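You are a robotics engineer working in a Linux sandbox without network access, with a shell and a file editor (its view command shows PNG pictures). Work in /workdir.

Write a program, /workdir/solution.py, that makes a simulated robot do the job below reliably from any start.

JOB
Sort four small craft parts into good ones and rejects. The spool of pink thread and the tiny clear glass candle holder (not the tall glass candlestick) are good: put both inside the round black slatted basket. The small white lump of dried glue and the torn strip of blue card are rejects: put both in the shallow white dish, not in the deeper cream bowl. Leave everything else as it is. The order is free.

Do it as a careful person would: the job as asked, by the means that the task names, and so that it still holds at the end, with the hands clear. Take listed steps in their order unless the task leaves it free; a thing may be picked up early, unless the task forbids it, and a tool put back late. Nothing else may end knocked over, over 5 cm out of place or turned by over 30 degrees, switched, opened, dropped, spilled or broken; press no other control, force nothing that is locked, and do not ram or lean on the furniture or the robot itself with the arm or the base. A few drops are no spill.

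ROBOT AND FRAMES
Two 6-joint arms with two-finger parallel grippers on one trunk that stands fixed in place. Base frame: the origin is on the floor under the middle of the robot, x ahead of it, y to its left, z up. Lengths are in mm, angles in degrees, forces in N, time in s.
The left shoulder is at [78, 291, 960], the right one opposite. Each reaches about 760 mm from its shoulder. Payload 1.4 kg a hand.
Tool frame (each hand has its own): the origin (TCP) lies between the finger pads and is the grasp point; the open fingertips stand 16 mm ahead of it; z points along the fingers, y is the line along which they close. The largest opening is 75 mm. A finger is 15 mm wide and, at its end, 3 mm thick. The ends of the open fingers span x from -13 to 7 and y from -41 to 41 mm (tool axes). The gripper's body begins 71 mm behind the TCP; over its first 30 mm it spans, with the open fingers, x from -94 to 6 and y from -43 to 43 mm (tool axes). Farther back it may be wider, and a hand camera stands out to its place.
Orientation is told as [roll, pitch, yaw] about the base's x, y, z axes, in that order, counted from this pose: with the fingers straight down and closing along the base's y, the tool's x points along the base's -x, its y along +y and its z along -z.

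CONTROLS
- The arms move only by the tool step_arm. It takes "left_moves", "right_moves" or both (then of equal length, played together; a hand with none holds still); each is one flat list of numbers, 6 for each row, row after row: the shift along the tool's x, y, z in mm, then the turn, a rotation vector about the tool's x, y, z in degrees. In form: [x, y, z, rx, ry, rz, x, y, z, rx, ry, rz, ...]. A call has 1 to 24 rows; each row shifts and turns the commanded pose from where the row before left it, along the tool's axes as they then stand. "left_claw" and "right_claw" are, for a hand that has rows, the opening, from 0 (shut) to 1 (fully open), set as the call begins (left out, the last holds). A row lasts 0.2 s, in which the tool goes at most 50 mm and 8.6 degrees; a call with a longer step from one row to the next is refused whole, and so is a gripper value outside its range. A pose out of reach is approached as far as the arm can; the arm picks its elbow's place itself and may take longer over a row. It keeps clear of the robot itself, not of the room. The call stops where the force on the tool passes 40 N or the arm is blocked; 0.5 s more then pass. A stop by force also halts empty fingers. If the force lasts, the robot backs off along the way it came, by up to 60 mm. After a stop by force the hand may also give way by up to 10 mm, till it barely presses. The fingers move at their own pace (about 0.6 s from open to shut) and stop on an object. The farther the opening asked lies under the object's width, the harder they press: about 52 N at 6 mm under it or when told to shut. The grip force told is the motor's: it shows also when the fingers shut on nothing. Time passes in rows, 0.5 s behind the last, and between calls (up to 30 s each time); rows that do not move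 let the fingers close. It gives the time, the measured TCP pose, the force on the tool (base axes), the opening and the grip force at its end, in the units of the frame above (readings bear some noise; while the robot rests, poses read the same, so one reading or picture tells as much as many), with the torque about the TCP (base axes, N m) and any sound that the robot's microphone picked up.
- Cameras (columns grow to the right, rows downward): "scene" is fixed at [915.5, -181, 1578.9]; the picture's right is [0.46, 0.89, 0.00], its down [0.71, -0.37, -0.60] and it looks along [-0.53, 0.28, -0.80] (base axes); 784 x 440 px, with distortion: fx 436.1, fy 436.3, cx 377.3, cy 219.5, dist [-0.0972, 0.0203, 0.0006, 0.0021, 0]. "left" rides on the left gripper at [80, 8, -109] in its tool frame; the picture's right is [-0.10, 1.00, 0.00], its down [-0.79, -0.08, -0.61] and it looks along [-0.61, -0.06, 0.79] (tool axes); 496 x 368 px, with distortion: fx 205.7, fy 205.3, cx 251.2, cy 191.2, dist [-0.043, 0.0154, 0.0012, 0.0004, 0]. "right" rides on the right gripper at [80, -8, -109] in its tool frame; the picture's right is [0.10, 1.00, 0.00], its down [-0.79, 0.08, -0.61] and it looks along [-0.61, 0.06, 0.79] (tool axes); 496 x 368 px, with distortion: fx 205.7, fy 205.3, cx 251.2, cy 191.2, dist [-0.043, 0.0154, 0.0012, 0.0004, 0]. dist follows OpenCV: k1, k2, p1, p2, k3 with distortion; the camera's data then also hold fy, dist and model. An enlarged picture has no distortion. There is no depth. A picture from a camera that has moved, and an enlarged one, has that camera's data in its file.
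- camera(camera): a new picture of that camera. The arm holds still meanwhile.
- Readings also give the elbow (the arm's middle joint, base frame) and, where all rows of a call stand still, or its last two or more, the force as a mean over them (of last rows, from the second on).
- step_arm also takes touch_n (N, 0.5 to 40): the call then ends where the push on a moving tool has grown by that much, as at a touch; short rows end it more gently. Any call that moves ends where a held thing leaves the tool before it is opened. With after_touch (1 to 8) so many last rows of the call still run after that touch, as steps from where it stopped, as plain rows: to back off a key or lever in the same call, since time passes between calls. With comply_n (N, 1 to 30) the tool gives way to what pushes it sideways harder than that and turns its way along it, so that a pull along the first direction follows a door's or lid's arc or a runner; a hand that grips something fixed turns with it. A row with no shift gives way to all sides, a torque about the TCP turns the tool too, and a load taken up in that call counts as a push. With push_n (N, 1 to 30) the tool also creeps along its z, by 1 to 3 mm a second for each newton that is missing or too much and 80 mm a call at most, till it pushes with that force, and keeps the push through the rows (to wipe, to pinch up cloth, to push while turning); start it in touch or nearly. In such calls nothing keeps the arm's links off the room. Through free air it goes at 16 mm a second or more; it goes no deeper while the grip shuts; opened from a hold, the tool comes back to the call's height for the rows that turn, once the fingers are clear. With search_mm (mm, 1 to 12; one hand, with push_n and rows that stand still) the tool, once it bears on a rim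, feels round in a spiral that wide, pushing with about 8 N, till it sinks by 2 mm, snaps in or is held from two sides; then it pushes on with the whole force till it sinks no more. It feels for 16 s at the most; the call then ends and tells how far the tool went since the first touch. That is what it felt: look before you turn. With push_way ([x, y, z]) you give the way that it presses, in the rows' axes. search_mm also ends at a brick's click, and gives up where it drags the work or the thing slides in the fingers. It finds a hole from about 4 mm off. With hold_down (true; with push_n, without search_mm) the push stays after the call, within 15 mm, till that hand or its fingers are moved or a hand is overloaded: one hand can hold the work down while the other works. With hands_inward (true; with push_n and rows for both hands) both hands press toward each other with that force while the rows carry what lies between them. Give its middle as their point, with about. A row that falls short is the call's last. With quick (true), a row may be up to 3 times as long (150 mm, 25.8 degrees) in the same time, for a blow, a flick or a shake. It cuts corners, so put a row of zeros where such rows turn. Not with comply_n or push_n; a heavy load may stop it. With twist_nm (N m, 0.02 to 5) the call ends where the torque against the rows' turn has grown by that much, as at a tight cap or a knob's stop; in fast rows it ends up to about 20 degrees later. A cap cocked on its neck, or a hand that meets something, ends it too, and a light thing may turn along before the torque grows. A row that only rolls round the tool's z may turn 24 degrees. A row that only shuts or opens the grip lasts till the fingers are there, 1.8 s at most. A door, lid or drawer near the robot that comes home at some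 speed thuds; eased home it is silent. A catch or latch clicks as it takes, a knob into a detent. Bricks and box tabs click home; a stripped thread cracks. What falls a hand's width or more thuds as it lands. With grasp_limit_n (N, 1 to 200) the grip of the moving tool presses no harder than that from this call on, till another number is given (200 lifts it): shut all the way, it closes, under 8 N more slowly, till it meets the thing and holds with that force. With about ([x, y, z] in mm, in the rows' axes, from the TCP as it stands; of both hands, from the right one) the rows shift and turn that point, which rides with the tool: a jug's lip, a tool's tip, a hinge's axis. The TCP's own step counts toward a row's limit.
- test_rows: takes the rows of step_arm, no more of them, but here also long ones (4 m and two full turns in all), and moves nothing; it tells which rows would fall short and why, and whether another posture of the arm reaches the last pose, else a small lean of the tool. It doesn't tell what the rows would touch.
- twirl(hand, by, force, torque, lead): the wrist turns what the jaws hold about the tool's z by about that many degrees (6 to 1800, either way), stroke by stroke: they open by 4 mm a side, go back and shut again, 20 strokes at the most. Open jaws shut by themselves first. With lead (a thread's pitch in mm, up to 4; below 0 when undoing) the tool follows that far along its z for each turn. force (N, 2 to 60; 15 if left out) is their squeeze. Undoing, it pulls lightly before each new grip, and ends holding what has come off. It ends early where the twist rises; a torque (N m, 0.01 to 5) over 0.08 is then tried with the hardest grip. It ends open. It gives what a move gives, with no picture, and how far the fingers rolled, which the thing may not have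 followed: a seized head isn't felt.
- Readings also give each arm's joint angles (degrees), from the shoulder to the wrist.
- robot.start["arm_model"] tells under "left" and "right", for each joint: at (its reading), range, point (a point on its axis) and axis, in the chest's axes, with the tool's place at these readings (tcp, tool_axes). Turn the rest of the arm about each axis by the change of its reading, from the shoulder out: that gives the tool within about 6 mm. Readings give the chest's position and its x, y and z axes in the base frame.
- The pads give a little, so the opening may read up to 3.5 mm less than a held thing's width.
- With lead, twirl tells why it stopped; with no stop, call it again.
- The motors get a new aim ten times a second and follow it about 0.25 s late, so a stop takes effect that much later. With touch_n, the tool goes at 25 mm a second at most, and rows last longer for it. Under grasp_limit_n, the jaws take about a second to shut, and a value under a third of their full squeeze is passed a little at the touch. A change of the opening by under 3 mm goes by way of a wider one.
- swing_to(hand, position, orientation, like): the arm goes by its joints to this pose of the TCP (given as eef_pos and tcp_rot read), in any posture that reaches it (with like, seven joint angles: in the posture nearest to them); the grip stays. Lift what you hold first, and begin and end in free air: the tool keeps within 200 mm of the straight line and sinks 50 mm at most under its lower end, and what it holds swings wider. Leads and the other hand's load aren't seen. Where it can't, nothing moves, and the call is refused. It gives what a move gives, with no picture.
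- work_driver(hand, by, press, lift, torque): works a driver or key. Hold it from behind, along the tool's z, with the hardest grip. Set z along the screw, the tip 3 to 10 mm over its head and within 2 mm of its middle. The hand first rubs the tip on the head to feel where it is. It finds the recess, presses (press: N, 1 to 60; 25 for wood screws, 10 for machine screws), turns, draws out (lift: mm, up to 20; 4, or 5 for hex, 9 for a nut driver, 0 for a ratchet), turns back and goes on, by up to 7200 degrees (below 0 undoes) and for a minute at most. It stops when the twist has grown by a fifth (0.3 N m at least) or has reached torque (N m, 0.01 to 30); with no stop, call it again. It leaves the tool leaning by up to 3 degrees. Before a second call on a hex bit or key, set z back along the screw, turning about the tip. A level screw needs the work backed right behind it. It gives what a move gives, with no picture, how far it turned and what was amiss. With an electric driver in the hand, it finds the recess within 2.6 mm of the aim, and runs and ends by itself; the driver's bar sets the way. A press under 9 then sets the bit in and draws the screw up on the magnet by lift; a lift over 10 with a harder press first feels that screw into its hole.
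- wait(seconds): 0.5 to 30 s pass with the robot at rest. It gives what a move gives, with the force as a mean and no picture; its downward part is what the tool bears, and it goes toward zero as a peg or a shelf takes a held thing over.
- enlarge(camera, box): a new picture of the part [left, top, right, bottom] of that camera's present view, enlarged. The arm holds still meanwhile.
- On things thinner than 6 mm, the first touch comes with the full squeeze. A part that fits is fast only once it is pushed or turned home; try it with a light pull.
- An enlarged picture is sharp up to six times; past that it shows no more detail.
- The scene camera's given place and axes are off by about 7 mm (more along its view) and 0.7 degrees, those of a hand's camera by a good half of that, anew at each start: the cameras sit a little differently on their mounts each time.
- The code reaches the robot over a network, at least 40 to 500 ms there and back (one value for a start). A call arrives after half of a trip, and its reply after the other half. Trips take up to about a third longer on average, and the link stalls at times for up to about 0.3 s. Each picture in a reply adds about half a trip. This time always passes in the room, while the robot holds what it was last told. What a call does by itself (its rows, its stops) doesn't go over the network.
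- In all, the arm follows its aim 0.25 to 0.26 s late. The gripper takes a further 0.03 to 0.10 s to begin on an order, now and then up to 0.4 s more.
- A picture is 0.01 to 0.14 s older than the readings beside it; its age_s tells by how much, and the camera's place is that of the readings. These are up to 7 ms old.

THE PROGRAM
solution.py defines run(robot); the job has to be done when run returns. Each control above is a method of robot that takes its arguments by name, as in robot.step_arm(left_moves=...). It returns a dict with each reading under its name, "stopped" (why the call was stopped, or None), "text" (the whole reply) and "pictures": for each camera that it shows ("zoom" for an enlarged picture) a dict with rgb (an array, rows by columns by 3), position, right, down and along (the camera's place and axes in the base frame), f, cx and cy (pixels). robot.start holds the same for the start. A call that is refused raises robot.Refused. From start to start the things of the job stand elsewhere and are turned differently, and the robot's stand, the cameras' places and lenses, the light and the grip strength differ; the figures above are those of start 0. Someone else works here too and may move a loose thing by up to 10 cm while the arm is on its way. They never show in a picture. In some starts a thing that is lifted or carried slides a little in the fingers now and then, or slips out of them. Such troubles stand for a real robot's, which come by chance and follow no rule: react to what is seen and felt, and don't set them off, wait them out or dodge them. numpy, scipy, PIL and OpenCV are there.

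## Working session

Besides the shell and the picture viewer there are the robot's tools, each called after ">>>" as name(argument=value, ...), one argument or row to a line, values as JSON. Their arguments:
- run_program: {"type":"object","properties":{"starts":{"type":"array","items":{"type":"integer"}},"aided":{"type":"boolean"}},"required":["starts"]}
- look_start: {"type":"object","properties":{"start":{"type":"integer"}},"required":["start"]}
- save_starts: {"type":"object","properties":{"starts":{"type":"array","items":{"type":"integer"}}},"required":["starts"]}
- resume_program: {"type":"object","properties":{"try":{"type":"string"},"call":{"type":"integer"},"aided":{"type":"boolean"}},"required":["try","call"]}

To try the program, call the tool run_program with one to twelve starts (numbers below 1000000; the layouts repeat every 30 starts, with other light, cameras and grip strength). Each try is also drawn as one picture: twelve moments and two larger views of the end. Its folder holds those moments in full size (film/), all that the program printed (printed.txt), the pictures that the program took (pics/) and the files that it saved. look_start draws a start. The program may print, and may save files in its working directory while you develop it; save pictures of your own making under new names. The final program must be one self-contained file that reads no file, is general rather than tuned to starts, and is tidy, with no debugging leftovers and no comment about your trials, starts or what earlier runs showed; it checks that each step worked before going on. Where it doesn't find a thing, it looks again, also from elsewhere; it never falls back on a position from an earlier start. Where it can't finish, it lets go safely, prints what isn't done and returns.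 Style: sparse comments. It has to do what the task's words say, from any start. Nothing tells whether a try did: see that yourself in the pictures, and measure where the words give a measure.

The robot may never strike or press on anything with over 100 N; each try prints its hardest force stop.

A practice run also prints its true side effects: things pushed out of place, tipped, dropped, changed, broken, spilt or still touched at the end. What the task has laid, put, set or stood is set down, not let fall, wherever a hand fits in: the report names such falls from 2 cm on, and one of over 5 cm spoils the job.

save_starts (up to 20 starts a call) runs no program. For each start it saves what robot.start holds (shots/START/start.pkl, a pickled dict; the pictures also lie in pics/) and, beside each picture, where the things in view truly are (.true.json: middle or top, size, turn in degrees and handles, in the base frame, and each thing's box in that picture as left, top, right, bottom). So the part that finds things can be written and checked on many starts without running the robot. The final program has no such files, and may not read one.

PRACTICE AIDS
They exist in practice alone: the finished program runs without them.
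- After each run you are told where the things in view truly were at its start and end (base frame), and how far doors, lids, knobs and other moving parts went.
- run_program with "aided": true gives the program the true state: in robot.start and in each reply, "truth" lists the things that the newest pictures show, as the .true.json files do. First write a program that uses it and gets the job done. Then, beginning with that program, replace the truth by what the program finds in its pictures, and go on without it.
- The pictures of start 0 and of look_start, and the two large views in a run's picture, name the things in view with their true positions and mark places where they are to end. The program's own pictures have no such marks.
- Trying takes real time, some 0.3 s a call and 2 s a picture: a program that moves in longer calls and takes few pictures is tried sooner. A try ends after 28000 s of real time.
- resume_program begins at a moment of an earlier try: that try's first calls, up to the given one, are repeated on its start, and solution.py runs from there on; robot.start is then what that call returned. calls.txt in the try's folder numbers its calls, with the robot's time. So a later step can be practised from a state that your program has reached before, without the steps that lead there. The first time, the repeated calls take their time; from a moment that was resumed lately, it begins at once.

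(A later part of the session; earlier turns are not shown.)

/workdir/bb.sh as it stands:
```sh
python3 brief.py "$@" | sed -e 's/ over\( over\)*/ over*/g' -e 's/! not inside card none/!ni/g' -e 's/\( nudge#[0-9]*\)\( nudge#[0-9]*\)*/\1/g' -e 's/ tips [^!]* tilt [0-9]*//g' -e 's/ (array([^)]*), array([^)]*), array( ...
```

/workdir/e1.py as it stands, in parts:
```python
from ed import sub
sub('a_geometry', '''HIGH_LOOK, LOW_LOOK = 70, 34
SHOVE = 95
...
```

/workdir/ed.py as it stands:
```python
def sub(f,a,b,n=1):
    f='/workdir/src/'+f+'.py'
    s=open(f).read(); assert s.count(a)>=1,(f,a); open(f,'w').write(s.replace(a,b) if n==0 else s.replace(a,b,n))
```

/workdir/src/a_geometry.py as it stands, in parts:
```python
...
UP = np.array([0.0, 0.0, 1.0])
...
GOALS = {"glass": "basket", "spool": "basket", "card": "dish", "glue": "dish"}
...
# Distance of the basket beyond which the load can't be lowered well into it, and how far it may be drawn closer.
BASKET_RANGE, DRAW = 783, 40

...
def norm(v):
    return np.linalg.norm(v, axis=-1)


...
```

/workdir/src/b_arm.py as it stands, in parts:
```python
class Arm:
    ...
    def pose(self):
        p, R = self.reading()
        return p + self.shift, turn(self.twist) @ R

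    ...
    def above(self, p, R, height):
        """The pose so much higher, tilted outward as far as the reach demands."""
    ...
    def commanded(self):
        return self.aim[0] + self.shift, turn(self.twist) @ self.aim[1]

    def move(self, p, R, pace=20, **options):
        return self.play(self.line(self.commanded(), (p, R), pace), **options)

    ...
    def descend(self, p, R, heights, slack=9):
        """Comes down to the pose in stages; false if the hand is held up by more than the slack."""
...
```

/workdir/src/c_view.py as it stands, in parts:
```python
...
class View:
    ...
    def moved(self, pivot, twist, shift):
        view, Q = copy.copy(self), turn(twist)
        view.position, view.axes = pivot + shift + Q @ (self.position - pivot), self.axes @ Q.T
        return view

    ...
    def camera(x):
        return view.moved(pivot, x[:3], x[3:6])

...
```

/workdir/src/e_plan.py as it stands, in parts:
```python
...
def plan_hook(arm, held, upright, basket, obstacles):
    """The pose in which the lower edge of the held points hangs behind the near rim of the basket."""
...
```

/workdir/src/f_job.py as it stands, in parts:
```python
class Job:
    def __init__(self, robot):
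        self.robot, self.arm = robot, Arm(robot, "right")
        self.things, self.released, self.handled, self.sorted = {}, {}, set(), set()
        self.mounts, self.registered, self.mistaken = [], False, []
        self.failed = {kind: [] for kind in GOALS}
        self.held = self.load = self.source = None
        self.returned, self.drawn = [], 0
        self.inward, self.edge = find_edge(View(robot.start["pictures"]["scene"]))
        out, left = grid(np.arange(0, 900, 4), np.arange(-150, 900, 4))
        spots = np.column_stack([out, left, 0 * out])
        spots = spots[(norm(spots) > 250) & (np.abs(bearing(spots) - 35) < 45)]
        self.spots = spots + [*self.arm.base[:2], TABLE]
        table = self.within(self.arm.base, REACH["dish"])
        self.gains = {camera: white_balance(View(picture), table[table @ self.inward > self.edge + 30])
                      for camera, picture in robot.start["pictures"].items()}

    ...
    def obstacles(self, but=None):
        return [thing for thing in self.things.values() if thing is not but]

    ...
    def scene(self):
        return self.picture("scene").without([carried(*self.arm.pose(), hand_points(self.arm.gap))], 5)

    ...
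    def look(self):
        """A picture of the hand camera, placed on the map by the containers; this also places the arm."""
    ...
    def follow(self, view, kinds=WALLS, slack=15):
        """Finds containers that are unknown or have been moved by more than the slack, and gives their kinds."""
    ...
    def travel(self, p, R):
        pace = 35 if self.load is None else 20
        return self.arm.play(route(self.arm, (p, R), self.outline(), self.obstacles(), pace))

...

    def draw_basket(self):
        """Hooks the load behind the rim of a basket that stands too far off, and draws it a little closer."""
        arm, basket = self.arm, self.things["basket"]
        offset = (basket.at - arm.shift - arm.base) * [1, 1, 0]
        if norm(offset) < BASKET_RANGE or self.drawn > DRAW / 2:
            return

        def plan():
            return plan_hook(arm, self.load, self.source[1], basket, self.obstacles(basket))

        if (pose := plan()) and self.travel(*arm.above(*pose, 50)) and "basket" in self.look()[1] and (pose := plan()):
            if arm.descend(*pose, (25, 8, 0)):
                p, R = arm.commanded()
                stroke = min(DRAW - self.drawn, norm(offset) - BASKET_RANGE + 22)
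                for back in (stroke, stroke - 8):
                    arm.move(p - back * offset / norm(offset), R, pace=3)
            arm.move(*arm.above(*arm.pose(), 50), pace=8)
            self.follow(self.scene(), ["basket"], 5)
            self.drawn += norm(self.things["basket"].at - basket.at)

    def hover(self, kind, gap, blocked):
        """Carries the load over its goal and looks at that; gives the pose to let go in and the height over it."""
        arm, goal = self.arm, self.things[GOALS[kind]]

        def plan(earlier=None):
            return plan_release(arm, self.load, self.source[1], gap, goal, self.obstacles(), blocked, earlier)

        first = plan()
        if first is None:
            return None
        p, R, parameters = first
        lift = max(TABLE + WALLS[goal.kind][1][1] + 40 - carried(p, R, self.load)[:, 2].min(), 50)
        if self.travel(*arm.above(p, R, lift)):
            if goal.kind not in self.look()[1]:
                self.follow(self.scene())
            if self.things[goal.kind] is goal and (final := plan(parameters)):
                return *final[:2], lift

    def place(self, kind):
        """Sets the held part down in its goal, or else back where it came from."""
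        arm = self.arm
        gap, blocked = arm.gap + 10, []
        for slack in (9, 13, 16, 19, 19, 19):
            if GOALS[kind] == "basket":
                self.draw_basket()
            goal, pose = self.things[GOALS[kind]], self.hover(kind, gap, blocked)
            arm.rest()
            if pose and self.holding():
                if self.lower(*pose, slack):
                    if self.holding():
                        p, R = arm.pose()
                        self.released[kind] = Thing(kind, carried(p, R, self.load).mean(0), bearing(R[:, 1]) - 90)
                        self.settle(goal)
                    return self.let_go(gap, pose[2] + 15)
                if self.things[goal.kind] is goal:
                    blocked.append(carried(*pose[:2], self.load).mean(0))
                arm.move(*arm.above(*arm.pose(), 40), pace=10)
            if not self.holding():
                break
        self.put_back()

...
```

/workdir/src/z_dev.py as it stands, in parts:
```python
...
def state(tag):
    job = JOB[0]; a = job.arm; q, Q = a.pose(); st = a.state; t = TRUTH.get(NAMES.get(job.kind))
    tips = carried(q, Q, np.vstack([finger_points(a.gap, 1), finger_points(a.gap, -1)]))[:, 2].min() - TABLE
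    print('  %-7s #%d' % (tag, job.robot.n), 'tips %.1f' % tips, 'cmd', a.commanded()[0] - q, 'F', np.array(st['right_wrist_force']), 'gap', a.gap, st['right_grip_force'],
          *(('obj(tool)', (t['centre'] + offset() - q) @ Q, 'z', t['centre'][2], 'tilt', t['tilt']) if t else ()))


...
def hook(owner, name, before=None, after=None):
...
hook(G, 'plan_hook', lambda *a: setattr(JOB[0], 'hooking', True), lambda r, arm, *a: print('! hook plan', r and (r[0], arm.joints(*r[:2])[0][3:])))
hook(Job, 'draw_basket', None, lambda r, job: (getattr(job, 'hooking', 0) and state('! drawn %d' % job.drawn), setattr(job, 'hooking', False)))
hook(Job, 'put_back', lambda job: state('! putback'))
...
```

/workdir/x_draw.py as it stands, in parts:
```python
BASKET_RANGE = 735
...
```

>>> run_program(
  starts=[5069,5064,5051,5062,5068,5039,5034,5038],
  aided=true,
)

```text
start 5069: the program ran to its end; ended at 87 s after 50 calls; force stops 0; side effects: none; picture: runs/083_start5069/film.png
truly, at the start (base frame, mm): thread spool middle [621.0, -82.0, 771.0], turned -31.0 degrees; round slatted basket middle [803.0, -115.0, 788.0], turned -164.0 degrees; small glass candle holder middle [485.0, 115.0, 764.0], turned -129.0 degrees; dried glue wad middle [363.0, 153.0, 756.0], turned 24.0 degrees; trinket dish middle [597.0, 36.0, 762.0], turned -121.0 degrees; torn card scrap middle [534.0, -57.0, 759.0], turned 149.0 degrees; ring light middle [585.0, 321.0, 955.0], turned -45.0 degrees
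truly, at the end (base frame, mm): thread spool middle [621.0, -82.0, 771.0], turned -31.0 degrees; round slatted basket middle [760.0, -127.0, 788.0], turned -166.0 degrees; small glass candle holder middle [788.0, -133.0, 768.0], turned -156.0 degrees; dried glue wad middle [363.0, 153.0, 756.0], turned 24.0 degrees; trinket dish middle [597.0, 36.0, 762.0], turned -121.0 degrees; torn card scrap middle [534.0, -57.0, 759.0], turned 149.0 degrees; glued vase middle [325.0, 648.0, 802.0], turned -45.0 degrees; shallow plastic tub middle [344.0, 668.0, 777.0], turned -28.0 degrees; flat glue brush middle [57.0, 845.0, 756.0], turned -53.0 degrees; silver glitter jar lid middle [203.0, 870.0, 866.0], turned -45.0 degrees; silver glitter jar middle [203.0, 870.0, 811.0], turned -45.0 degrees
truly, parts that move: ring light key slides from 0 (shut) to 2 (open) mm: -0 at the start, -0 to -0 on the way, -0 at the end

start 5064: the program ran to its end; ended at 87 s after 58 calls; force stops 0; side effects: none; picture: runs/083_start5064/film.png
truly, at the start (base frame, mm): thread spool middle [682.0, 11.0, 771.0], turned -100.0 degrees; round slatted basket middle [793.0, -120.0, 788.0], turned 146.0 degrees; small glass candle holder middle [453.0, 50.0, 764.0], turned -142.0 degrees; dried glue wad middle [428.0, 150.0, 756.0], turned -149.0 degrees; trinket dish middle [617.0, 115.0, 762.0], turned -45.0 degrees; torn card scrap middle [595.0, -64.0, 759.0], turned 15.0 degrees; ring light middle [620.0, 286.0, 955.0], turned -45.0 degrees; eraser middle [659.0, -196.0, 756.0], turned -45.0 degrees
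truly, at the end (base frame, mm): thread spool middle [767.0, -157.0, 775.0], turned -122.0 degrees; round slatted basket middle [758.0, -131.0, 788.0], turned 145.0 degrees; small glass candle holder middle [453.0, 50.0, 764.0], turned -142.0 degrees; dried glue wad middle [428.0, 150.0, 756.0], turned -149.0 degrees; trinket dish middle [617.0, 115.0, 762.0], turned -45.0 degrees; torn card scrap middle [595.0, -64.0, 759.0], turned 15.0 degrees; glue dish middle [246.0, 719.0, 763.0], turned -26.0 degrees; glued vase middle [361.0, 613.0, 802.0], turned -45.0 degrees; flat glue brush middle [93.0, 810.0, 756.0], turned -53.0 degrees; silver glitter jar lid middle [239.0, 834.0, 866.0], turned -45.0 degrees; shallow plastic tub middle [379.0, 633.0, 777.0], turned -28.0 degrees; silver glitter jar middle [239.0, 834.0, 811.0], turned -45.0 degrees; glue bottle lid middle [166.0, 894.0, 861.0], turned 105.0 degrees
truly, parts that move: ring light key slides from 0 (shut) to 2 (open) mm: -0 at the start, -0 to -0 on the way, -0 at the end

start 5051: the program ran to its end; ended at 89 s after 53 calls; force stops 0; side effects: none; picture: runs/083_start5051/film.png
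truly, at the start (base frame, mm): thread spool middle [622.0, 39.0, 771.0], turned 33.0 degrees; round slatted basket middle [765.0, -34.0, 788.0], turned -45.0 degrees; small glass candle holder middle [624.0, -76.0, 764.0], turned -144.0 degrees; dried glue wad middle [435.0, 13.0, 756.0], turned 150.0 degrees; trinket dish middle [509.0, 113.0, 762.0], turned 11.0 degrees; torn card scrap middle [574.0, -142.0, 759.0], turned 24.0 degrees; ring light middle [620.0, 286.0, 955.0], turned -45.0 degrees; ring light key middle [599.0, 274.0, 772.0], slid to -0.0 (shut 0.0, open 2.0)
truly, at the end (base frame, mm): thread spool middle [622.0, 39.0, 771.0], turned 33.0 degrees; round slatted basket middle [742.0, -46.0, 788.0], turned -45.0 degrees; small glass candle holder middle [742.0, -58.0, 768.0], turned -143.0 degrees; dried glue wad middle [435.0, 13.0, 756.0], turned 150.0 degrees; trinket dish middle [509.0, 113.0, 762.0], turned 11.0 degrees; torn card scrap middle [574.0, -142.0, 759.0], turned 24.0 degrees; glue dish middle [247.0, 719.0, 763.0], turned -26.0 degrees; glued vase middle [361.0, 613.0, 802.0], turned -45.0 degrees; flat glue brush middle [93.0, 810.0, 756.0], turned -53.0 degrees; shallow plastic tub middle [380.0, 633.0, 777.0], turned -28.0 degrees; silver glitter jar middle [239.0, 834.0, 811.0], turned -45.0 degrees
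truly, parts that move: ring light key slides from 0 (shut) to 2 (open) mm: -0 at the start, -0 to -0 on the way, -0 at the end

start 5062: the program ran to its end; ended at 72 s after 42 calls; force stops 0; side effects: small glass candle holder was let fall 4 cm into its place; picture: runs/083_start5062/film.png
truly, at the start (base frame, mm): thread spool middle [641.0, 18.0, 771.0], turned 64.0 degrees; round slatted basket middle [765.0, -33.0, 788.0], turned -45.0 degrees; small glass candle holder middle [651.0, -109.0, 764.0], turned 67.0 degrees; dried glue wad middle [392.0, 60.0, 756.0], turned -11.0 degrees; trinket dish middle [545.0, 69.0, 762.0], turned -31.0 degrees; torn card scrap middle [514.0, -33.0, 759.0], turned -54.0 degrees; ring light middle [620.0, 286.0, 955.0], turned -45.0 degrees; eraser middle [659.0, -196.0, 756.0], turned -45.0 degrees
truly, at the end (base frame, mm): thread spool middle [641.0, 18.0, 771.0], turned 64.0 degrees; round slatted basket middle [810.0, -103.0, 788.0], turned -45.0 degrees; small glass candle holder middle [821.0, -114.0, 768.0], turned 56.0 degrees; dried glue wad middle [392.0, 60.0, 756.0], turned -11.0 degrees; trinket dish middle [545.0, 69.0, 762.0], turned -31.0 degrees; torn card scrap middle [514.0, -33.0, 759.0], turned -54.0 degrees; glued vase middle [361.0, 613.0, 802.0], turned -45.0 degrees; flat glue brush middle [93.0, 810.0, 756.0], turned -53.0 degrees; silver glitter jar lid middle [239.0, 834.0, 866.0], turned -45.0 degrees; shallow plastic tub middle [379.0, 633.0, 777.0], turned -28.0 degrees; silver glitter jar middle [239.0, 834.0, 811.0], turned -45.0 degrees
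truly, parts that move: ring light key slides from 0 (shut) to 2 (open) mm: -0 at the start, -0 to -0 on the way, -0 at the end

start 5068: the program ran to its end; ended at 95 s after 52 calls; force stops 0; side effects: none; picture: runs/083_start5068/film.png
truly, at the start (base frame, mm): thread spool middle [574.0, -119.0, 771.0], turned 121.0 degrees; round slatted basket middle [765.0, -33.0, 788.0], turned -45.0 degrees; small glass candle holder middle [649.0, -120.0, 764.0], turned -139.0 degrees; dried glue wad middle [505.0, -78.0, 756.0], turned -38.0 degrees; trinket dish middle [632.0, 88.0, 762.0], turned 35.0 degrees; torn card scrap middle [527.0, 28.0, 759.0], turned 42.0 degrees; ring light middle [620.0, 286.0, 955.0], turned -45.0 degrees
truly, at the end (base frame, mm): thread spool middle [574.0, -119.0, 771.0], turned 121.0 degrees; round slatted basket middle [732.0, -49.0, 788.0], turned -42.0 degrees; small glass candle holder middle [759.0, -45.0, 768.0], turned -127.0 degrees; dried glue wad middle [505.0, -78.0, 756.0], turned -38.0 degrees; trinket dish middle [632.0, 88.0, 762.0], turned 35.0 degrees; torn card scrap middle [527.0, 28.0, 759.0], turned 42.0 degrees; glued vase middle [361.0, 613.0, 802.0], turned -45.0 degrees; shallow plastic tub middle [379.0, 633.0, 777.0], turned -28.0 degrees
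truly, parts that move: ring light key slides from 0 (shut) to 2 (open) mm: -0 at the start, -0 to -0 on the way, -0 at the end

start 5039: the program ran to its end; ended at 97 s after 51 calls; force stops 0; side effects: small glass candle holder was let fall 2 cm into its place; picture: runs/083_start5039/film.png
truly, at the start (base frame, mm): thread spool middle [621.0, -82.0, 771.0], turned -31.0 degrees; round slatted basket middle [803.0, -115.0, 788.0], turned -164.0 degrees; small glass candle holder middle [485.0, 115.0, 764.0], turned -129.0 degrees; dried glue wad middle [363.0, 153.0, 756.0], turned 24.0 degrees; trinket dish middle [597.0, 36.0, 762.0], turned -121.0 degrees; torn card scrap middle [534.0, -57.0, 759.0], turned 149.0 degrees; ring light middle [585.0, 321.0, 955.0], turned -45.0 degrees; eraser middle [624.0, -161.0, 756.0], turned -45.0 degrees; ring light key middle [563.0, 309.0, 772.0], slid to -0.0 (shut 0.0, open 2.0)
truly, at the end (base frame, mm): thread spool middle [621.0, -82.0, 771.0], turned -31.0 degrees; round slatted basket middle [760.0, -121.0, 788.0], turned -167.0 degrees; small glass candle holder middle [751.0, -110.0, 768.0], turned -167.0 degrees; dried glue wad middle [363.0, 153.0, 756.0], turned 24.0 degrees; trinket dish middle [597.0, 36.0, 762.0], turned -121.0 degrees; torn card scrap middle [534.0, -57.0, 759.0], turned 149.0 degrees; glued vase middle [325.0, 648.0, 802.0], turned -45.0 degrees; glue dish middle [211.0, 755.0, 763.0], turned -26.0 degrees; shallow plastic tub middle [344.0, 668.0, 777.0], turned -28.0 degrees; flat glue brush middle [57.0, 845.0, 756.0], turned -53.0 degrees; silver glitter jar lid middle [203.0, 870.0, 866.0], turned -45.0 degrees; silver glitter jar middle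 [203.0, 870.0, 811.0], turned -45.0 degrees
truly, parts that move: ring light key slides from 0 (shut) to 2 (open) mm: -0 at the start, -0 to -0 on the way, -0 at the end

start 5034: the program ran to its end; ended at 93 s after 52 calls; force stops 0; side effects: small glass candle holder was let fall 2 cm into its place; picture: runs/083_start5034/film.png
truly, at the start (base frame, mm): thread spool middle [682.0, 11.0, 771.0], turned -100.0 degrees; round slatted basket middle [793.0, -120.0, 788.0], turned 146.0 degrees; small glass candle holder middle [453.0, 50.0, 764.0], turned -142.0 degrees; dried glue wad middle [428.0, 150.0, 756.0], turned -149.0 degrees; trinket dish middle [617.0, 115.0, 762.0], turned -45.0 degrees; torn card scrap middle [595.0, -65.0, 759.0], turned 15.0 degrees; ring light middle [620.0, 286.0, 955.0], turned -45.0 degrees; ring light key middle [599.0, 274.0, 772.0], slid to -0.0 (shut 0.0, open 2.0)
truly, at the end (base frame, mm): thread spool middle [682.0, 11.0, 771.0], turned -100.0 degrees; round slatted basket middle [760.0, -127.0, 788.0], turned 145.0 degrees; small glass candle holder middle [760.0, -110.0, 768.0], turned 175.0 degrees; dried glue wad middle [428.0, 150.0, 756.0], turned -149.0 degrees; trinket dish middle [617.0, 115.0, 762.0], turned -45.0 degrees; torn card scrap middle [595.0, -65.0, 759.0], turned 15.0 degrees; glue dish middle [247.0, 719.0, 763.0], turned -26.0 degrees; glued vase middle [361.0, 613.0, 802.0], turned -45.0 degrees; flat glue brush middle [93.0, 810.0, 756.0], turned -53.0 degrees; silver glitter jar lid middle [239.0, 834.0, 866.0], turned -45.0 degrees; shallow plastic tub middle [380.0, 633.0, 777.0], turned -28.0 degrees; silver glitter jar middle [239.0, 834.0,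 811.0], turned -45.0 degrees; glue bottle lid middle [166.0, 894.0, 861.0], turned 105.0 degrees
truly, parts that move: ring light key slides from 0 (shut) to 2 (open) mm: -0 at the start, -0 to -0 on the way, -0 at the end

start 5038: the program ran to its end; ended at 97 s after 51 calls; force stops 0; side effects: none; picture: runs/083_start5038/film.png
truly, at the start (base frame, mm): thread spool middle [574.0, -119.0, 771.0], turned 121.0 degrees; round slatted basket middle [765.0, -33.0, 788.0], turned -45.0 degrees; small glass candle holder middle [649.0, -120.0, 764.0], turned -139.0 degrees; dried glue wad middle [505.0, -78.0, 756.0], turned -38.0 degrees; trinket dish middle [632.0, 88.0, 762.0], turned 35.0 degrees; torn card scrap middle [527.0, 28.0, 759.0], turned 42.0 degrees; ring light middle [620.0, 286.0, 955.0], turned -45.0 degrees; eraser middle [659.0, -196.0, 756.0], turned -45.0 degrees
truly, at the end (base frame, mm): thread spool middle [716.0, -40.0, 775.0], turned 120.0 degrees; round slatted basket middle [735.0, -43.0, 788.0], turned -47.0 degrees; small glass candle holder middle [649.0, -120.0, 764.0], turned -139.0 degrees; dried glue wad middle [505.0, -78.0, 756.0], turned -38.0 degrees; trinket dish middle [632.0, 88.0, 762.0], turned 35.0 degrees; torn card scrap middle [527.0, 28.0, 759.0], turned 42.0 degrees; shallow plastic tub middle [379.0, 633.0, 777.0], turned -28.0 degrees
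truly, parts that move: ring light key slides from 0 (shut) to 2 (open) mm: -0 at the start, -0 to -0 on the way, -0 at the end
```

```bash
cd /workdir && for r in runs/083_*; do echo == $r; sed -n '/picked/,$p' $r/dev.txt | grep -v "^  look\|^    steer" | cut -c1-170 | sed -e 's/ cmd \[[^]]*\]//' -e 's/F \[[^]]*\] //' -e 's/round slatted //' ; done | head -170
```

```text
== runs/083_start5034
  picked  #21 tips 61.9 gap 30.2 16.1 obj(tool) [10.1 -2.5 19.9] z 807.0 tilt 1
! hook plan (array([ 750.6, -119.5,  843.5]), array([59.3, -0.3,  0. ]))
     step #22 tips 136.1 gap 30.2 16.4 obj(tool) [ 8.7  1.3 17.5] z 884.0 tilt 17
     step #23 tips 129.3 gap 30.2 16.2 obj(tool) [ 9.9  1.3 17.7] z 876.0 tilt 17
! hook plan (array([ 750.8, -119.6,  843.5]), array([59.3, -0.3,  0. ]))
     step #25 tips 104.9 gap 30.2 16.0 obj(tool) [12.   0.4 19.3] z 849.0 tilt 17
     step #26 tips 92.6 gap 30.2 15.5 obj(tool) [13.  -0.1 18.9] z 836.0 tilt 16
     step #27 tips 80.0 gap 30.2 16.1 obj(tool) [12.7  0.2 20.2] z 823.0 tilt 15
  MOVED basket [793.0, -120.0, 788.0] [762.0, -128.0, 788.0] call 28
     step #28 tips 65.1 gap 30.2 15.8 obj(tool) [11.6 -0.1 20.3] z 809.0 tilt 14
     step #29 tips 78.3 gap 29.9 16.3 obj(tool) [11.1  0.1 19.6] z 823.0 tilt 15
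     step #30 tips 110.0 gap 29.9 16.2 obj(tool) [12.6 -2.3 20.3] z 853.0 tilt 14
! follow #31 scene ['basket 1.44 at [ 773. -112.] yaw 0 err [0.1 0.9]', 'dish 1.00 at [628. 129.] yaw 0 err [-0.1 -0.9]']
  ! drawn 34 #31 tips 110.0 gap 29.9 16.2 obj(tool) [12.4 -1.4 20.6] z 853.0 tilt 14
  fall 33 [-11.5  15.7 -16.9  15.5  30. ]
  fall 33 [-13.   16.3 -15.5  15.6  30.8]
  lowered #42 tips 53.9 gap 29.9 15.8 obj(tool) [12.  -0.1 17.7] z 800.0 tilt 17
  settled #43 tips 45.9 gap 29.9 16.1 obj(tool) [11.8 -0.4 18.3] z 792.0 tilt 17
  NUDGE basket [-1.  1.  0.] yaw -2.0 tilt 0 call 44
  MOVED small glass candle holder [749.0, -113.0, 792.0] [760.0, -110.0, 768.0] call 44
  NUDGE basket [-1.  0.  0.] yaw 1.0 tilt 0 call 45
  inside glass glass 1.00 at [771. -95.] yaw 0 err [-1.7  0.4]
end cpu 12
== runs/083_start5038
  picked  #21 tips 81.8 gap 27.2 13.5 obj(tool) [11.8 -5.  19.4] z 826.0 tilt 1
! hook plan (array([721.7, -54.3, 851.8]), array([54.7,  0.2,  0.1]))
     step #22 tips 143.0 gap 27.2 14.1 obj(tool) [17.  -2.  20.9] z 882.0 tilt 13
! hook plan (array([721.4, -54.3, 851.8]), array([54.7,  0.2,  0.1]))
     step #24 tips 112.8 gap 27.2 14.2 obj(tool) [13.9 -1.1 16.3] z 857.0 tilt 11
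     step #25 tips 89.9 gap 27.2 14.1 obj(tool) [14.3 -0.7 16.1] z 834.0 tilt 10
     step #26 tips 88.0 gap 27.2 14.6 obj(tool) [14.4 -1.6 15.8] z 832.0 tilt 11
  MOVED basket [765.0, -33.0, 788.0] [739.0, -45.0, 788.0] call 27
     step #27 tips 74.8 gap 27.2 14.8 obj(tool) [13.7 -1.3 18.4] z 818.0 tilt 10
     step #28 tips 91.5 gap 27.2 14.5 obj(tool) [11.1 -0.7 17.8] z 837.0 tilt 12
     step #29 tips 124.4 gap 27.2 14.3 obj(tool) [13.2 -1.1 18.4] z 868.0 tilt 10
! follow #30 scene ['basket 1.45 at [746. -43.] yaw 0 err [0.5 1. ]', 'dish 1.03 at [638.  88.] yaw 0 err [-0.5 -1. ]']
  ! drawn 27 #30 tips 124.4 gap 27.2 14.3 obj(tool) [12.7 -0.4 19. ] z 868.0 tilt 10
  fall 18 [-14.9  12.3  -1.4   7.2  16.6]
  fall 18 [-16.9  12.2  -2.    6.2  16.7]
  lowered #41 tips 50.4 gap 27.2 13.9 obj(tool) [15.6 -1.3 12.2] z 796.0 tilt 8
  settled #42 tips 40.2 gap 27.2 14.4 obj(tool) [14.  -1.1 12.1] z 787.0 tilt 9
  MOVED thread spool [717.0, -42.0, 787.0] [716.0, -40.0, 775.0] call 43
  NUDGE basket [-3.  2.  0.] yaw -3.0 tilt 0 call 43
  NUDGE basket [-1.  0.  0.] yaw 0.0 tilt 0 call 44
  inside spool spool 0.86 at [723. -38.] yaw 0 err [-0.1  1.2]
end cpu 15
== runs/083_start5039
  picked  #19 tips 57.7 gap 30.1 14.4 obj(tool) [12.5 -2.  13.2] z 806.0 tilt 1
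! hook plan (array([ 748.9, -120.7,  840.6]), array([56.7, -0.2, -0. ]))
     step #20 tips 133.5 gap 30.1 14.7 obj(tool) [13.2  4.5 12.5] z 880.0 tilt 15
     step #21 tips 132.9 gap 30.1 14.8 obj(tool) [13.7  4.1 12. ] z 879.0 tilt 16
! hook plan (array([ 748.2, -121.4,  840.7]), array([58.7, -0.2, -0. ]))
     step #23 tips 98.7 gap 30.1 14.4 obj(tool) [12.3 -0.1 12.2] z 846.0 tilt 14
     step #24 tips 84.7 gap 30.1 14.8 obj(tool) [11.3  1.2 12.1] z 833.0 tilt 14
     step #25 tips 77.6 gap 30.1 14.6 obj(tool) [12.6  0.9 11.8] z 825.0 tilt 13
  MOVED basket [803.0, -115.0, 788.0] [764.0, -124.0, 788.0] call 26
     step #26 tips 61.0 gap 30.1 14.6 obj(tool) [12.5  2.  11.3] z 809.0 tilt 12
     step #27 tips 79.8 gap 30.1 15.1 obj(tool) [11.2  1.3 10.7] z 829.0 tilt 14
     step #28 tips 110.1 gap 30.1 14.3 obj(tool) [12.7  1.2 11.2] z 858.0 tilt 12
! follow #29 scene ['basket 1.41 at [ 764. -117.] yaw 0 err [ 1.3 -0.2]', 'dish 0.78 at [595.  43.] yaw 0 err [-1.3  0.2]']
  ! drawn 40 #29 tips 110.1 gap 30.1 14.3 obj(tool) [12.   0.7 12.2] z 858.0 tilt 12
  fall 34 [-14.6  14.2  -8.8  10.9  32.2]
  fall 34 [-14.9  13.4  -5.3   9.7  32.3]
  lowered #41 tips 56.3 gap 29.9 14.6 obj(tool) [11.9  1.9  9.9] z 806.0 tilt 7
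  settled #42 tips 43.1 gap 29.9 15.0 obj(tool) [13.1  2.   9.3] z 792.0 tilt 9
  MOVED basket [764.0, -124.0, 788.0] [761.0, -121.0, 788.0] call 43
  MOVED small glass candle holder [745.0, -112.0, 792.0] [751.0, -110.0, 768.0] call 43
  NUDGE basket [-1.  0.  0.] yaw 1.0 tilt 0 call 44
  inside glass glass 1.00 at [ 748. -104.] yaw 0 err [-2.8 -0.3]
end cpu 10
== runs/083_start5051
  picked  #22 tips 53.5 gap 31.3 15.4 obj(tool) [ 4.4 -2.4 20.6] z 802.0 tilt 1
! hook plan (array([700.5, -56.7, 839.3]), array([58.7, -0. ,  0.1]))
     step #23 tips 133.4 gap 31.3 15.2 obj(tool) [ 5.  -0.4 16.5] z 885.0 tilt 19
! hook plan (array([700.1, -57.1, 839.2]), array([60.7, -0. ,  0.1]))
     step #25 tips 98.3 gap 31.3 14.8 obj(tool) [ 5.1 -3.1 20.4] z 848.0 tilt 18
     step #26 tips 77.2 gap 31.3 14.6 obj(tool) [ 1.9 -2.5 19.2] z 830.0 tilt 16
     step #27 tips 81.3 gap 31.3 15.2 obj(tool) [ 7.4 -2.4 20.2] z 829.0 tilt 17
     step #28 tips 71.4 gap 31.3 15.0 obj(tool) [ 6.6 -4.8 19.7] z 820.0 tilt 16
  MOVED basket [765.0, -34.0, 788.0] [743.0, -43.0, 788.0] call 29
     step #29 tips 67.4 gap 31.3 15.2 obj(tool) [-8.4 -2.9 45. ] z 817.0 tilt 17
     step #30 tips 72.6 gap 31.3 15.3 obj(tool) [-9.2 -3.1 44.7] z 823.0 tilt 17
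     step #31 tips 104.3 gap 31.3 14.7 obj(tool) [-8.7 -1.7 45.1] z 853.0 tilt 14
! follow #32 scene ['basket 1.37 at [733. -47.] yaw 0 err [2.  1.5]', 'dish 1.11 at [495. 106.] yaw 0 err [-2.  -1.5]']
  ! drawn 25 #32 tips 104.3 gap 31.3 14.7 obj(tool) [ 5.5 -4.5 21.3] z 853.0 tilt 14
  fall 35 [-20.3  -9.6   5.1  15.3  32.6]
  fall 35 [-18.8 -12.7   7.5  15.1  32.1]
  lowered #43 tips 51.4 gap 30.9 14.2 obj(tool) [ 8.1 -1.8 18.3] z 800.0 tilt 17
  settled #44 tips 50.2 gap 30.9 14.6 obj(tool) [ 7.1 -2.4 18.1] z 800.0 tilt 18
  NUDGE basket [-1. -3.  0.] yaw 2.0 tilt 0 call 45
  MOVED small glass candle holder [738.0, -59.0, 800.0] [742.0, -58.0, 768.0] call 45
  inside glass glass 1.00 at [728. -65.] yaw 0 err [-1.  -2.6]
end cpu 16
== runs/083_start5062
  picked  #20 tips 58.4 gap 30.7 17.0 obj(tool) [10.  -4.8 19.3] z 804.0 tilt 1
! hook plan (array([721. , -44.5, 843.5]), array([55. ,  0.3, -0.1]))
     step #21 tips 132.5 gap 30.4 14.4 obj(tool) [12.7 -7.2 19.1] z 876.0 tilt 13
! follow #22 hand ['basket 1.33 at [818. -82.] yaw 0 err [1.3 4.3]', 'dish 1.08 at [550.  80.] yaw 0 err [-1.3 -4.3]']
  ! drawn 0 #22 tips 132.5 gap 30.4 14.4 obj(tool) [10.8 -4.1 22.2] z 876.0 tilt 13
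  fall 41 [-23.1 -12.3   4.9  26.1  36.8]
  fall 40 [-22.1 -13.2   4.6  24.4  36.3]
  lowered #32 tips 67.2 gap 30.4 14.1 obj(tool) [11.1 -2.9 19.3] z 813.0 tilt 27
  settled #33 tips 58.5 gap 30.4 14.4 obj(tool) [12.1 -3.7 17.4] z 804.0 tilt 28
  MOVED small glass candle holder [801.0, -118.0, 804.0] [822.0, -113.0, 768.0] call 34
  NUDGE basket [ 0. -1.  0.] yaw -1.0 tilt 0 call 35
  inside glass glass 1.00 at [817. -99.] yaw 0 err [-8.7  4.2]
end cpu 10
== runs/083_start5064
  picked  #27 tips 64.2 gap 26.0 11.0 obj(tool) [16.   6.  19.1] z 809.0 tilt 2
! hook plan (array([ 747. , -125.9,  854.7]), array([ 66.6, -15.2,  14.8]))
     step #28 tips 146.0 gap 26.0 11.1 obj(tool) [13.4  7.2 17. ] z 893.0 tilt 12
! hook plan (array([ 746.9, -126.2,  854.7]), array([ 66.6, -15.2,  14.8]))
     step #30 tips 109.9 gap 26.0 11.7 obj(tool) [16.5  7.2 17.8] z 854.0 tilt 10
     step #31 tips 95.7 gap 26.0 11.4 obj(tool) [16.3  6.7 18.3] z 840.0 tilt 10
     step #32 tips 90.5 gap 26.0 10.6 obj(tool) [17.4  6.3 18. ] z 834.0 tilt 11
     step #33 tips 85.2 gap 26.0 10.9 obj(tool) [17.   6.1 18.3] z 829.0 tilt 10
  MOVED basket [793.0, -120.0, 788.0] [764.0, -130.0, 788.0] call 34
     step #34 tips 67.1 gap 26.0 11.5 obj(tool) [17.5  4.4 18.6] z 811.0 tilt 9
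     step #35 tips 79.2 gap 26.0 10.8 obj(tool) [16.7  4.9 17.4] z 824.0 tilt 10
     step #36 tips 111.0 gap 25.2 16.4 obj(tool) [17.6  7.  18.1] z 854.0 tilt 11
! follow #37 scene ['basket 1.24 at [ 770. -123.] yaw 0 err [ 0.7 -0.3]', 'dish 1.16 at [622. 122.] yaw 0 err [-0.7  0.3]']
  ! drawn 31 #37 tips 111.0 gap 25.2 16.4 obj(tool) [16.6  6.3 18.3] z 855.0 tilt 11
  fall 23 [ -8.7 -29.   -2.3   7.4  21.8]
  fall 21 [ -8.3 -28.5  -0.8   6.6  20. ]
  lowered #48 tips 50.5 gap 25.2 16.1 obj(tool) [17.9  7.3 16.4] z 794.0 tilt 10
  NUDGE basket [-2.  0.  0.] yaw -1.0 tilt 0 call 49
  settled #49 tips 42.7 gap 25.2 16.0 obj(tool) [18.2  6.6 16.4] z 786.0 tilt 11
  MOVED thread spool [767.0, -161.0, 786.0] [772.0, -158.0, 777.0] call 50
  MOVED thread spool [772.0, -158.0, 777.0] [767.0, -157.0, 775.0] call 51
  MOVED basket [762.0, -130.0, 788.0] [758.0, -131.0, 788.0] call 51
  inside spool spool 0.88 at [ 773. -151.] yaw 0 err [ 0.5 -1.5]
end cpu 10
== runs/083_start5068
  picked  #22 tips 57.1 gap 30.8 15.3 obj(tool) [ 7.   1.1 21.8] z 803.0 tilt 1
! hook plan (array([700.8, -56.6, 842.5]), array([54.8, -0.2, -0. ]))
     step #23 tips 129.5 gap 30.8 15.8 obj(tool) [11.5 -1.1 24.6] z 871.0 tilt 12
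! hook plan (array([700.3, -56.6, 842.5]), array([54.8, -0.2, -0. ]))
     step #25 tips 104.3 gap 30.8 15.6 obj(tool) [ 8.5  0.6 19.7] z 851.0 tilt 12
     step #26 tips 89.7 gap 30.8 16.2 obj(tool) [ 8.8  1.3 18.3] z 837.0 tilt 10
     step #27 tips 71.7 gap 30.8 15.2 obj(tool) [ 9.9  0.9 18.4] z 818.0 tilt 9
  MOVED basket [765.0, -33.0, 788.0] [734.0, -45.0, 788.0] call 28
     step #28 tips 61.6 gap 30.8 15.6 obj(tool) [ 8.1  2.3 20.6] z 808.0 tilt 8
  NUDGE basket [-1.  0.  0.] yaw 0.0 tilt 0 call 29
     step #29 tips 74.5 gap 30.8 15.5 obj(tool) [ 6.6  2.4 20.9] z 822.0 tilt 9
     step #30 tips 106.0 gap 30.8 15.5 obj(tool) [ 7.8  3.6 20. ] z 853.0 tilt 7
! follow #31 scene ['basket 1.33 at [722. -50.] yaw 0 err [ 0.3 -0.7]', 'dish 0.97 at [620.  85.] yaw 0 err [-0.3  0.7]']
  ! drawn 33 #31 tips 106.0 gap 30.8 15.5 obj(tool) [ 7.8  2.8 20. ] z 853.0 tilt 7
  fall 21 [19.1 -8.  14.6 17.5 18.6]
  fall 18 [21.7 -7.   6.9 16.  15.1]
  lowered #42 tips 42.9 gap 30.8 15.9 obj(tool) [12.7 -2.1 13.1] z 790.0 tilt 18
  settled #43 tips 31.2 gap 30.8 15.5 obj(tool) [10.7 -2.8 13.1] z 780.0 tilt 18
  MOVED basket [733.0, -45.0, 788.0] [732.0, -49.0, 788.0] call 44
  MOVED small glass candle holder [754.0, -45.0, 780.0] [759.0, -44.0, 768.0] call 44
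  inside glass glass 1.00 at [747. -55.] yaw 0 err [ 0.  -5.3]
end cpu 15
== runs/083_start5069
  picked  #19 tips 57.7 gap 30.0 14.8 obj(tool) [11.8 -0.5 16.6] z 804.0 tilt 1
! hook plan (array([ 746.5, -127.8,  841.9]), array([57. ,  0.1, -0.1]))
     step #20 tips 132.4 gap 30.0 14.5 obj(tool) [12.6  4.2 15.1] z 878.0 tilt 14
     step #21 tips 127.8 gap 30.0 14.3 obj(tool) [13.1  4.6 14.8] z 873.0 tilt 15
! hook plan (array([ 746.7, -128.2,  841.9]), array([57. ,  0.1, -0.1]))
     step #23 tips 104.7 gap 30.0 15.1 obj(tool) [12.2  1.9 14.8] z 851.0 tilt 14
     step #24 tips 84.4 gap 30.0 14.7 obj(tool) [11.5  1.  13.4] z 832.0 tilt 12
  NUDGE basket [-1.  0.  0.] yaw -1.0 tilt 0 call 25
     step #25 tips 62.0 gap 30.0 14.6 obj(tool) [11.7  0.7 14.2] z 809.0 tilt 11
  NUDGE basket [-1.  0.  3.] yaw 0.0 tilt 3 call 26
     step #26 tips 70.2 gap 30.0 14.4 obj(tool) [12.4  1.6 15.3] z 816.0 tilt 11
  MOVED basket [801.0, -115.0, 791.0] [761.0, -125.0, 789.0] call 27
     step #27 tips 70.5 gap 30.0 14.4 obj(tool) [13.3  1.6 12.8] z 817.0 tilt 11
```

```bash
cd /workdir && python3 - <<'EOF'
import re
from ed import sub
s=open('src/f_job.py').read()
a=s.index('    def draw_basket(self):'); b=s.index('    def hover(self')
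s=s[:a]+'''    def draw_basket(self):
        """Hooks the load behind the rim of a basket that is too far off and draws it closer; true if it has moved."""
        arm, basket = self.arm, self.things["basket"]
        offset = (basket.at - arm.shift - arm.base) * [1, 1, 0]
        if norm(offset) < BASKET_RANGE or any(norm(basket.at - at) > 8 for at in self.drawn_from):
            return False

        def plan():
            return plan_hook(arm, self.load, self.source[1], basket, self.obstacles(basket))

        if (pose := plan()) and self.travel(*arm.above(*pose, 50)) and "basket" in self.look()[1] and (pose := plan()):
            self.drawn_from.append(basket.at.copy())
            if arm.descend(*pose, (25, 8, 0)):
                p, R = arm.commanded()
                stroke = min(DRAW, norm(offset) - BASKET_RANGE + 22)
                for back in (stroke, stroke - 8):  # the hand sinks as it is drawn in
                    arm.move(p - back * offset / norm(offset) + 4 * UP, R, pace=3)
            arm.move(*arm.above(*arm.pose(), 50), pace=8)
            self.follow(self.scene(), ["basket"], 8)
        return self.things["basket"] is not basket

'''+s[b:]
open('src/f_job.py','w').write(s)
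sub('f_job','self.returned, self.drawn = [], 0','self.returned, self.drawn_from = [], []')
sub('f_job','''            if GOALS[kind] == "basket":
                self.draw_basket()
''','''            if GOALS[kind] == "basket" and self.draw_basket():
                continue
''')
sub('a_geometry','BASKET_RANGE, DRAW = 783, 40','BASKET_RANGE, DRAW = 783, 36')
sub('z_dev',"state('! drawn %d' % job.drawn)","state('! drawn %s' % r)")
EOF
cat > r_far2.py <<'EOF'


_run2 = run
def run(robot):
    robot.start.setdefault('arm_model', {'right': {'point': [[60.0, -300.0, -40.9]]}, 'left': {'point': [[60.0, 300.0, -40.9]]}})
    robot.start['pictures'] = {'scene': robot.camera(camera='scene')['pictures']['scene']}
    def seed(r, job, robot):
        job.gains['right'] = np.ones(3)
    hook(Job, '__init__', None, seed)
    _run2(robot)
EOF
python3 build.py r_far2.py; awk 'length>120' src/[a-f]*.py
```

```text
1649 lines
```

>>> resume_program(
  try="080_start5081",
  call=44,
  aided=true,
)

```text
start 5081: the program ran to its end; ended at 411 s after 160 calls; force stops 0; side effects: thread spool was let fall 2 cm into its place; small glass candle holder was let fall 3 cm into its place; picture: runs/084_start5081/film.png
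truly, at the start (base frame, mm): thread spool middle [622.0, 39.0, 771.0], turned 33.0 degrees; round slatted basket middle [765.0, -33.0, 788.0], turned -45.0 degrees; small glass candle holder middle [624.0, -75.0, 764.0], turned -144.0 degrees; dried glue wad middle [435.0, 13.0, 756.0], turned 150.0 degrees; trinket dish middle [509.0, 113.0, 762.0], turned 11.0 degrees; torn card scrap middle [574.0, -141.0, 759.0], turned 24.0 degrees; ring light middle [620.0, 286.0, 955.0], turned -45.0 degrees
truly, at the end (base frame, mm): thread spool middle [745.0, -43.0, 775.0], turned 75.0 degrees; round slatted basket middle [774.0, -27.0, 788.0], turned -39.0 degrees; small glass candle holder middle [758.0, -14.0, 768.0], turned -156.0 degrees; dried glue wad middle [524.0, 97.0, 767.0], turned 164.0 degrees; trinket dish middle [508.0, 112.0, 762.0], turned 11.0 degrees; torn card scrap middle [507.0, 115.0, 767.0], turned 27.0 degrees; glue dish middle [246.0, 719.0, 763.0], turned -26.0 degrees; glued vase middle [361.0, 613.0, 802.0], turned -45.0 degrees; flat glue brush middle [93.0, 810.0, 756.0], turned -53.0 degrees; silver glitter jar lid middle [239.0, 834.0, 866.0], turned -45.0 degrees; shallow plastic tub middle [379.0, 633.0, 777.0], turned -28.0 degrees; silver glitter jar middle [239.0, 834.0, 811.0], turned -45.0 degrees; glue bottle lid middle [166.0, 894.0, 861.0], turned 105.0 degrees; plastic offcut middle [164.0, 851.0, 751.0], turned -38.0 degrees
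truly, parts that move: ring light key slides from 0 (shut) to 2 (open) mm: -0 at the start, -0 to -0 on the way, -0 at the end
```

```bash
cd /workdir && sh bb.sh 084; grep -n "hook\|drawn\|basket \[" runs/084_start5081/dev.txt | cut -c1-150
```

```text
084_start5081 
   GLASS s0.98(-2,0) s1.01(-4,2) g31.1 ! hook plan (array([756.5, -39.3, 837.9]), array([74.8, -0.1,  0.2])) ! hook plan (array([754.7, -40.3, 837.9]), array([74.8, -0.1,  0.2])) mv:basket(-34,-13,0)#29 ! follow #32 scene ['basket 1.32 at [784. -29.] yaw 0 err [0.3 0.5]', 'dish 1.18 at [517. 106.] yaw 0 err [-0.3 -0.5]'] ! drawn True #32 f49 f51 nudge#44 mv:glass(20,9,-42)#44 nudge#45 
   SPOOL s0.80(-1,1) s0.74(-1,0) g27.2 f36 f35 mv:spool(3,-1,-31)#76 nudge#76 
   CARD s0.82(-1,0) s0.78(-1,-1) L1.0 g17.1 f12 f13 mv:card(-3,9,-12)#113 
   GLUE s0.94(0,0) s0.89(0,0) L2.1 mv:wad(4,1,0)#133 g35.8 f13 f13 nudge#143 mv:wad(-1,8,-12)#145 nudge#145 mv:card(-4,8,-3)#145 nudge#146
35:! hook plan (array([756.5, -39.3, 837.9]), array([74.8, -0.1,  0.2]))
37:! hook plan (array([754.7, -40.3, 837.9]), array([74.8, -0.1,  0.2]))
41:  MOVED round slatted basket [810.0, -10.0, 788.0] [776.0, -23.0, 788.0] call 29
43:  ! drawn True #32 tips 106.8 cmd [ 1.5  5.3 22.4] F [ 2.2  1.2 -2.2] gap 30.8 14.8 obj(tool) [ 8.  -2.3 19.1] z 855.0 tilt 31
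54:  NUDGE round slatted basket [ 0. -2.  0.] yaw 2.0 tilt 0 call 44
56:  NUDGE round slatted basket [-1.  0.  0.] yaw 0.0 tilt 0 call 45
80:  NUDGE round slatted basket [ 0. -2.  0.] yaw 2.0 tilt 0 call 76
81:  NUDGE round slatted basket [-1.  0.  0.] yaw 0.0 tilt 0 call 77
```

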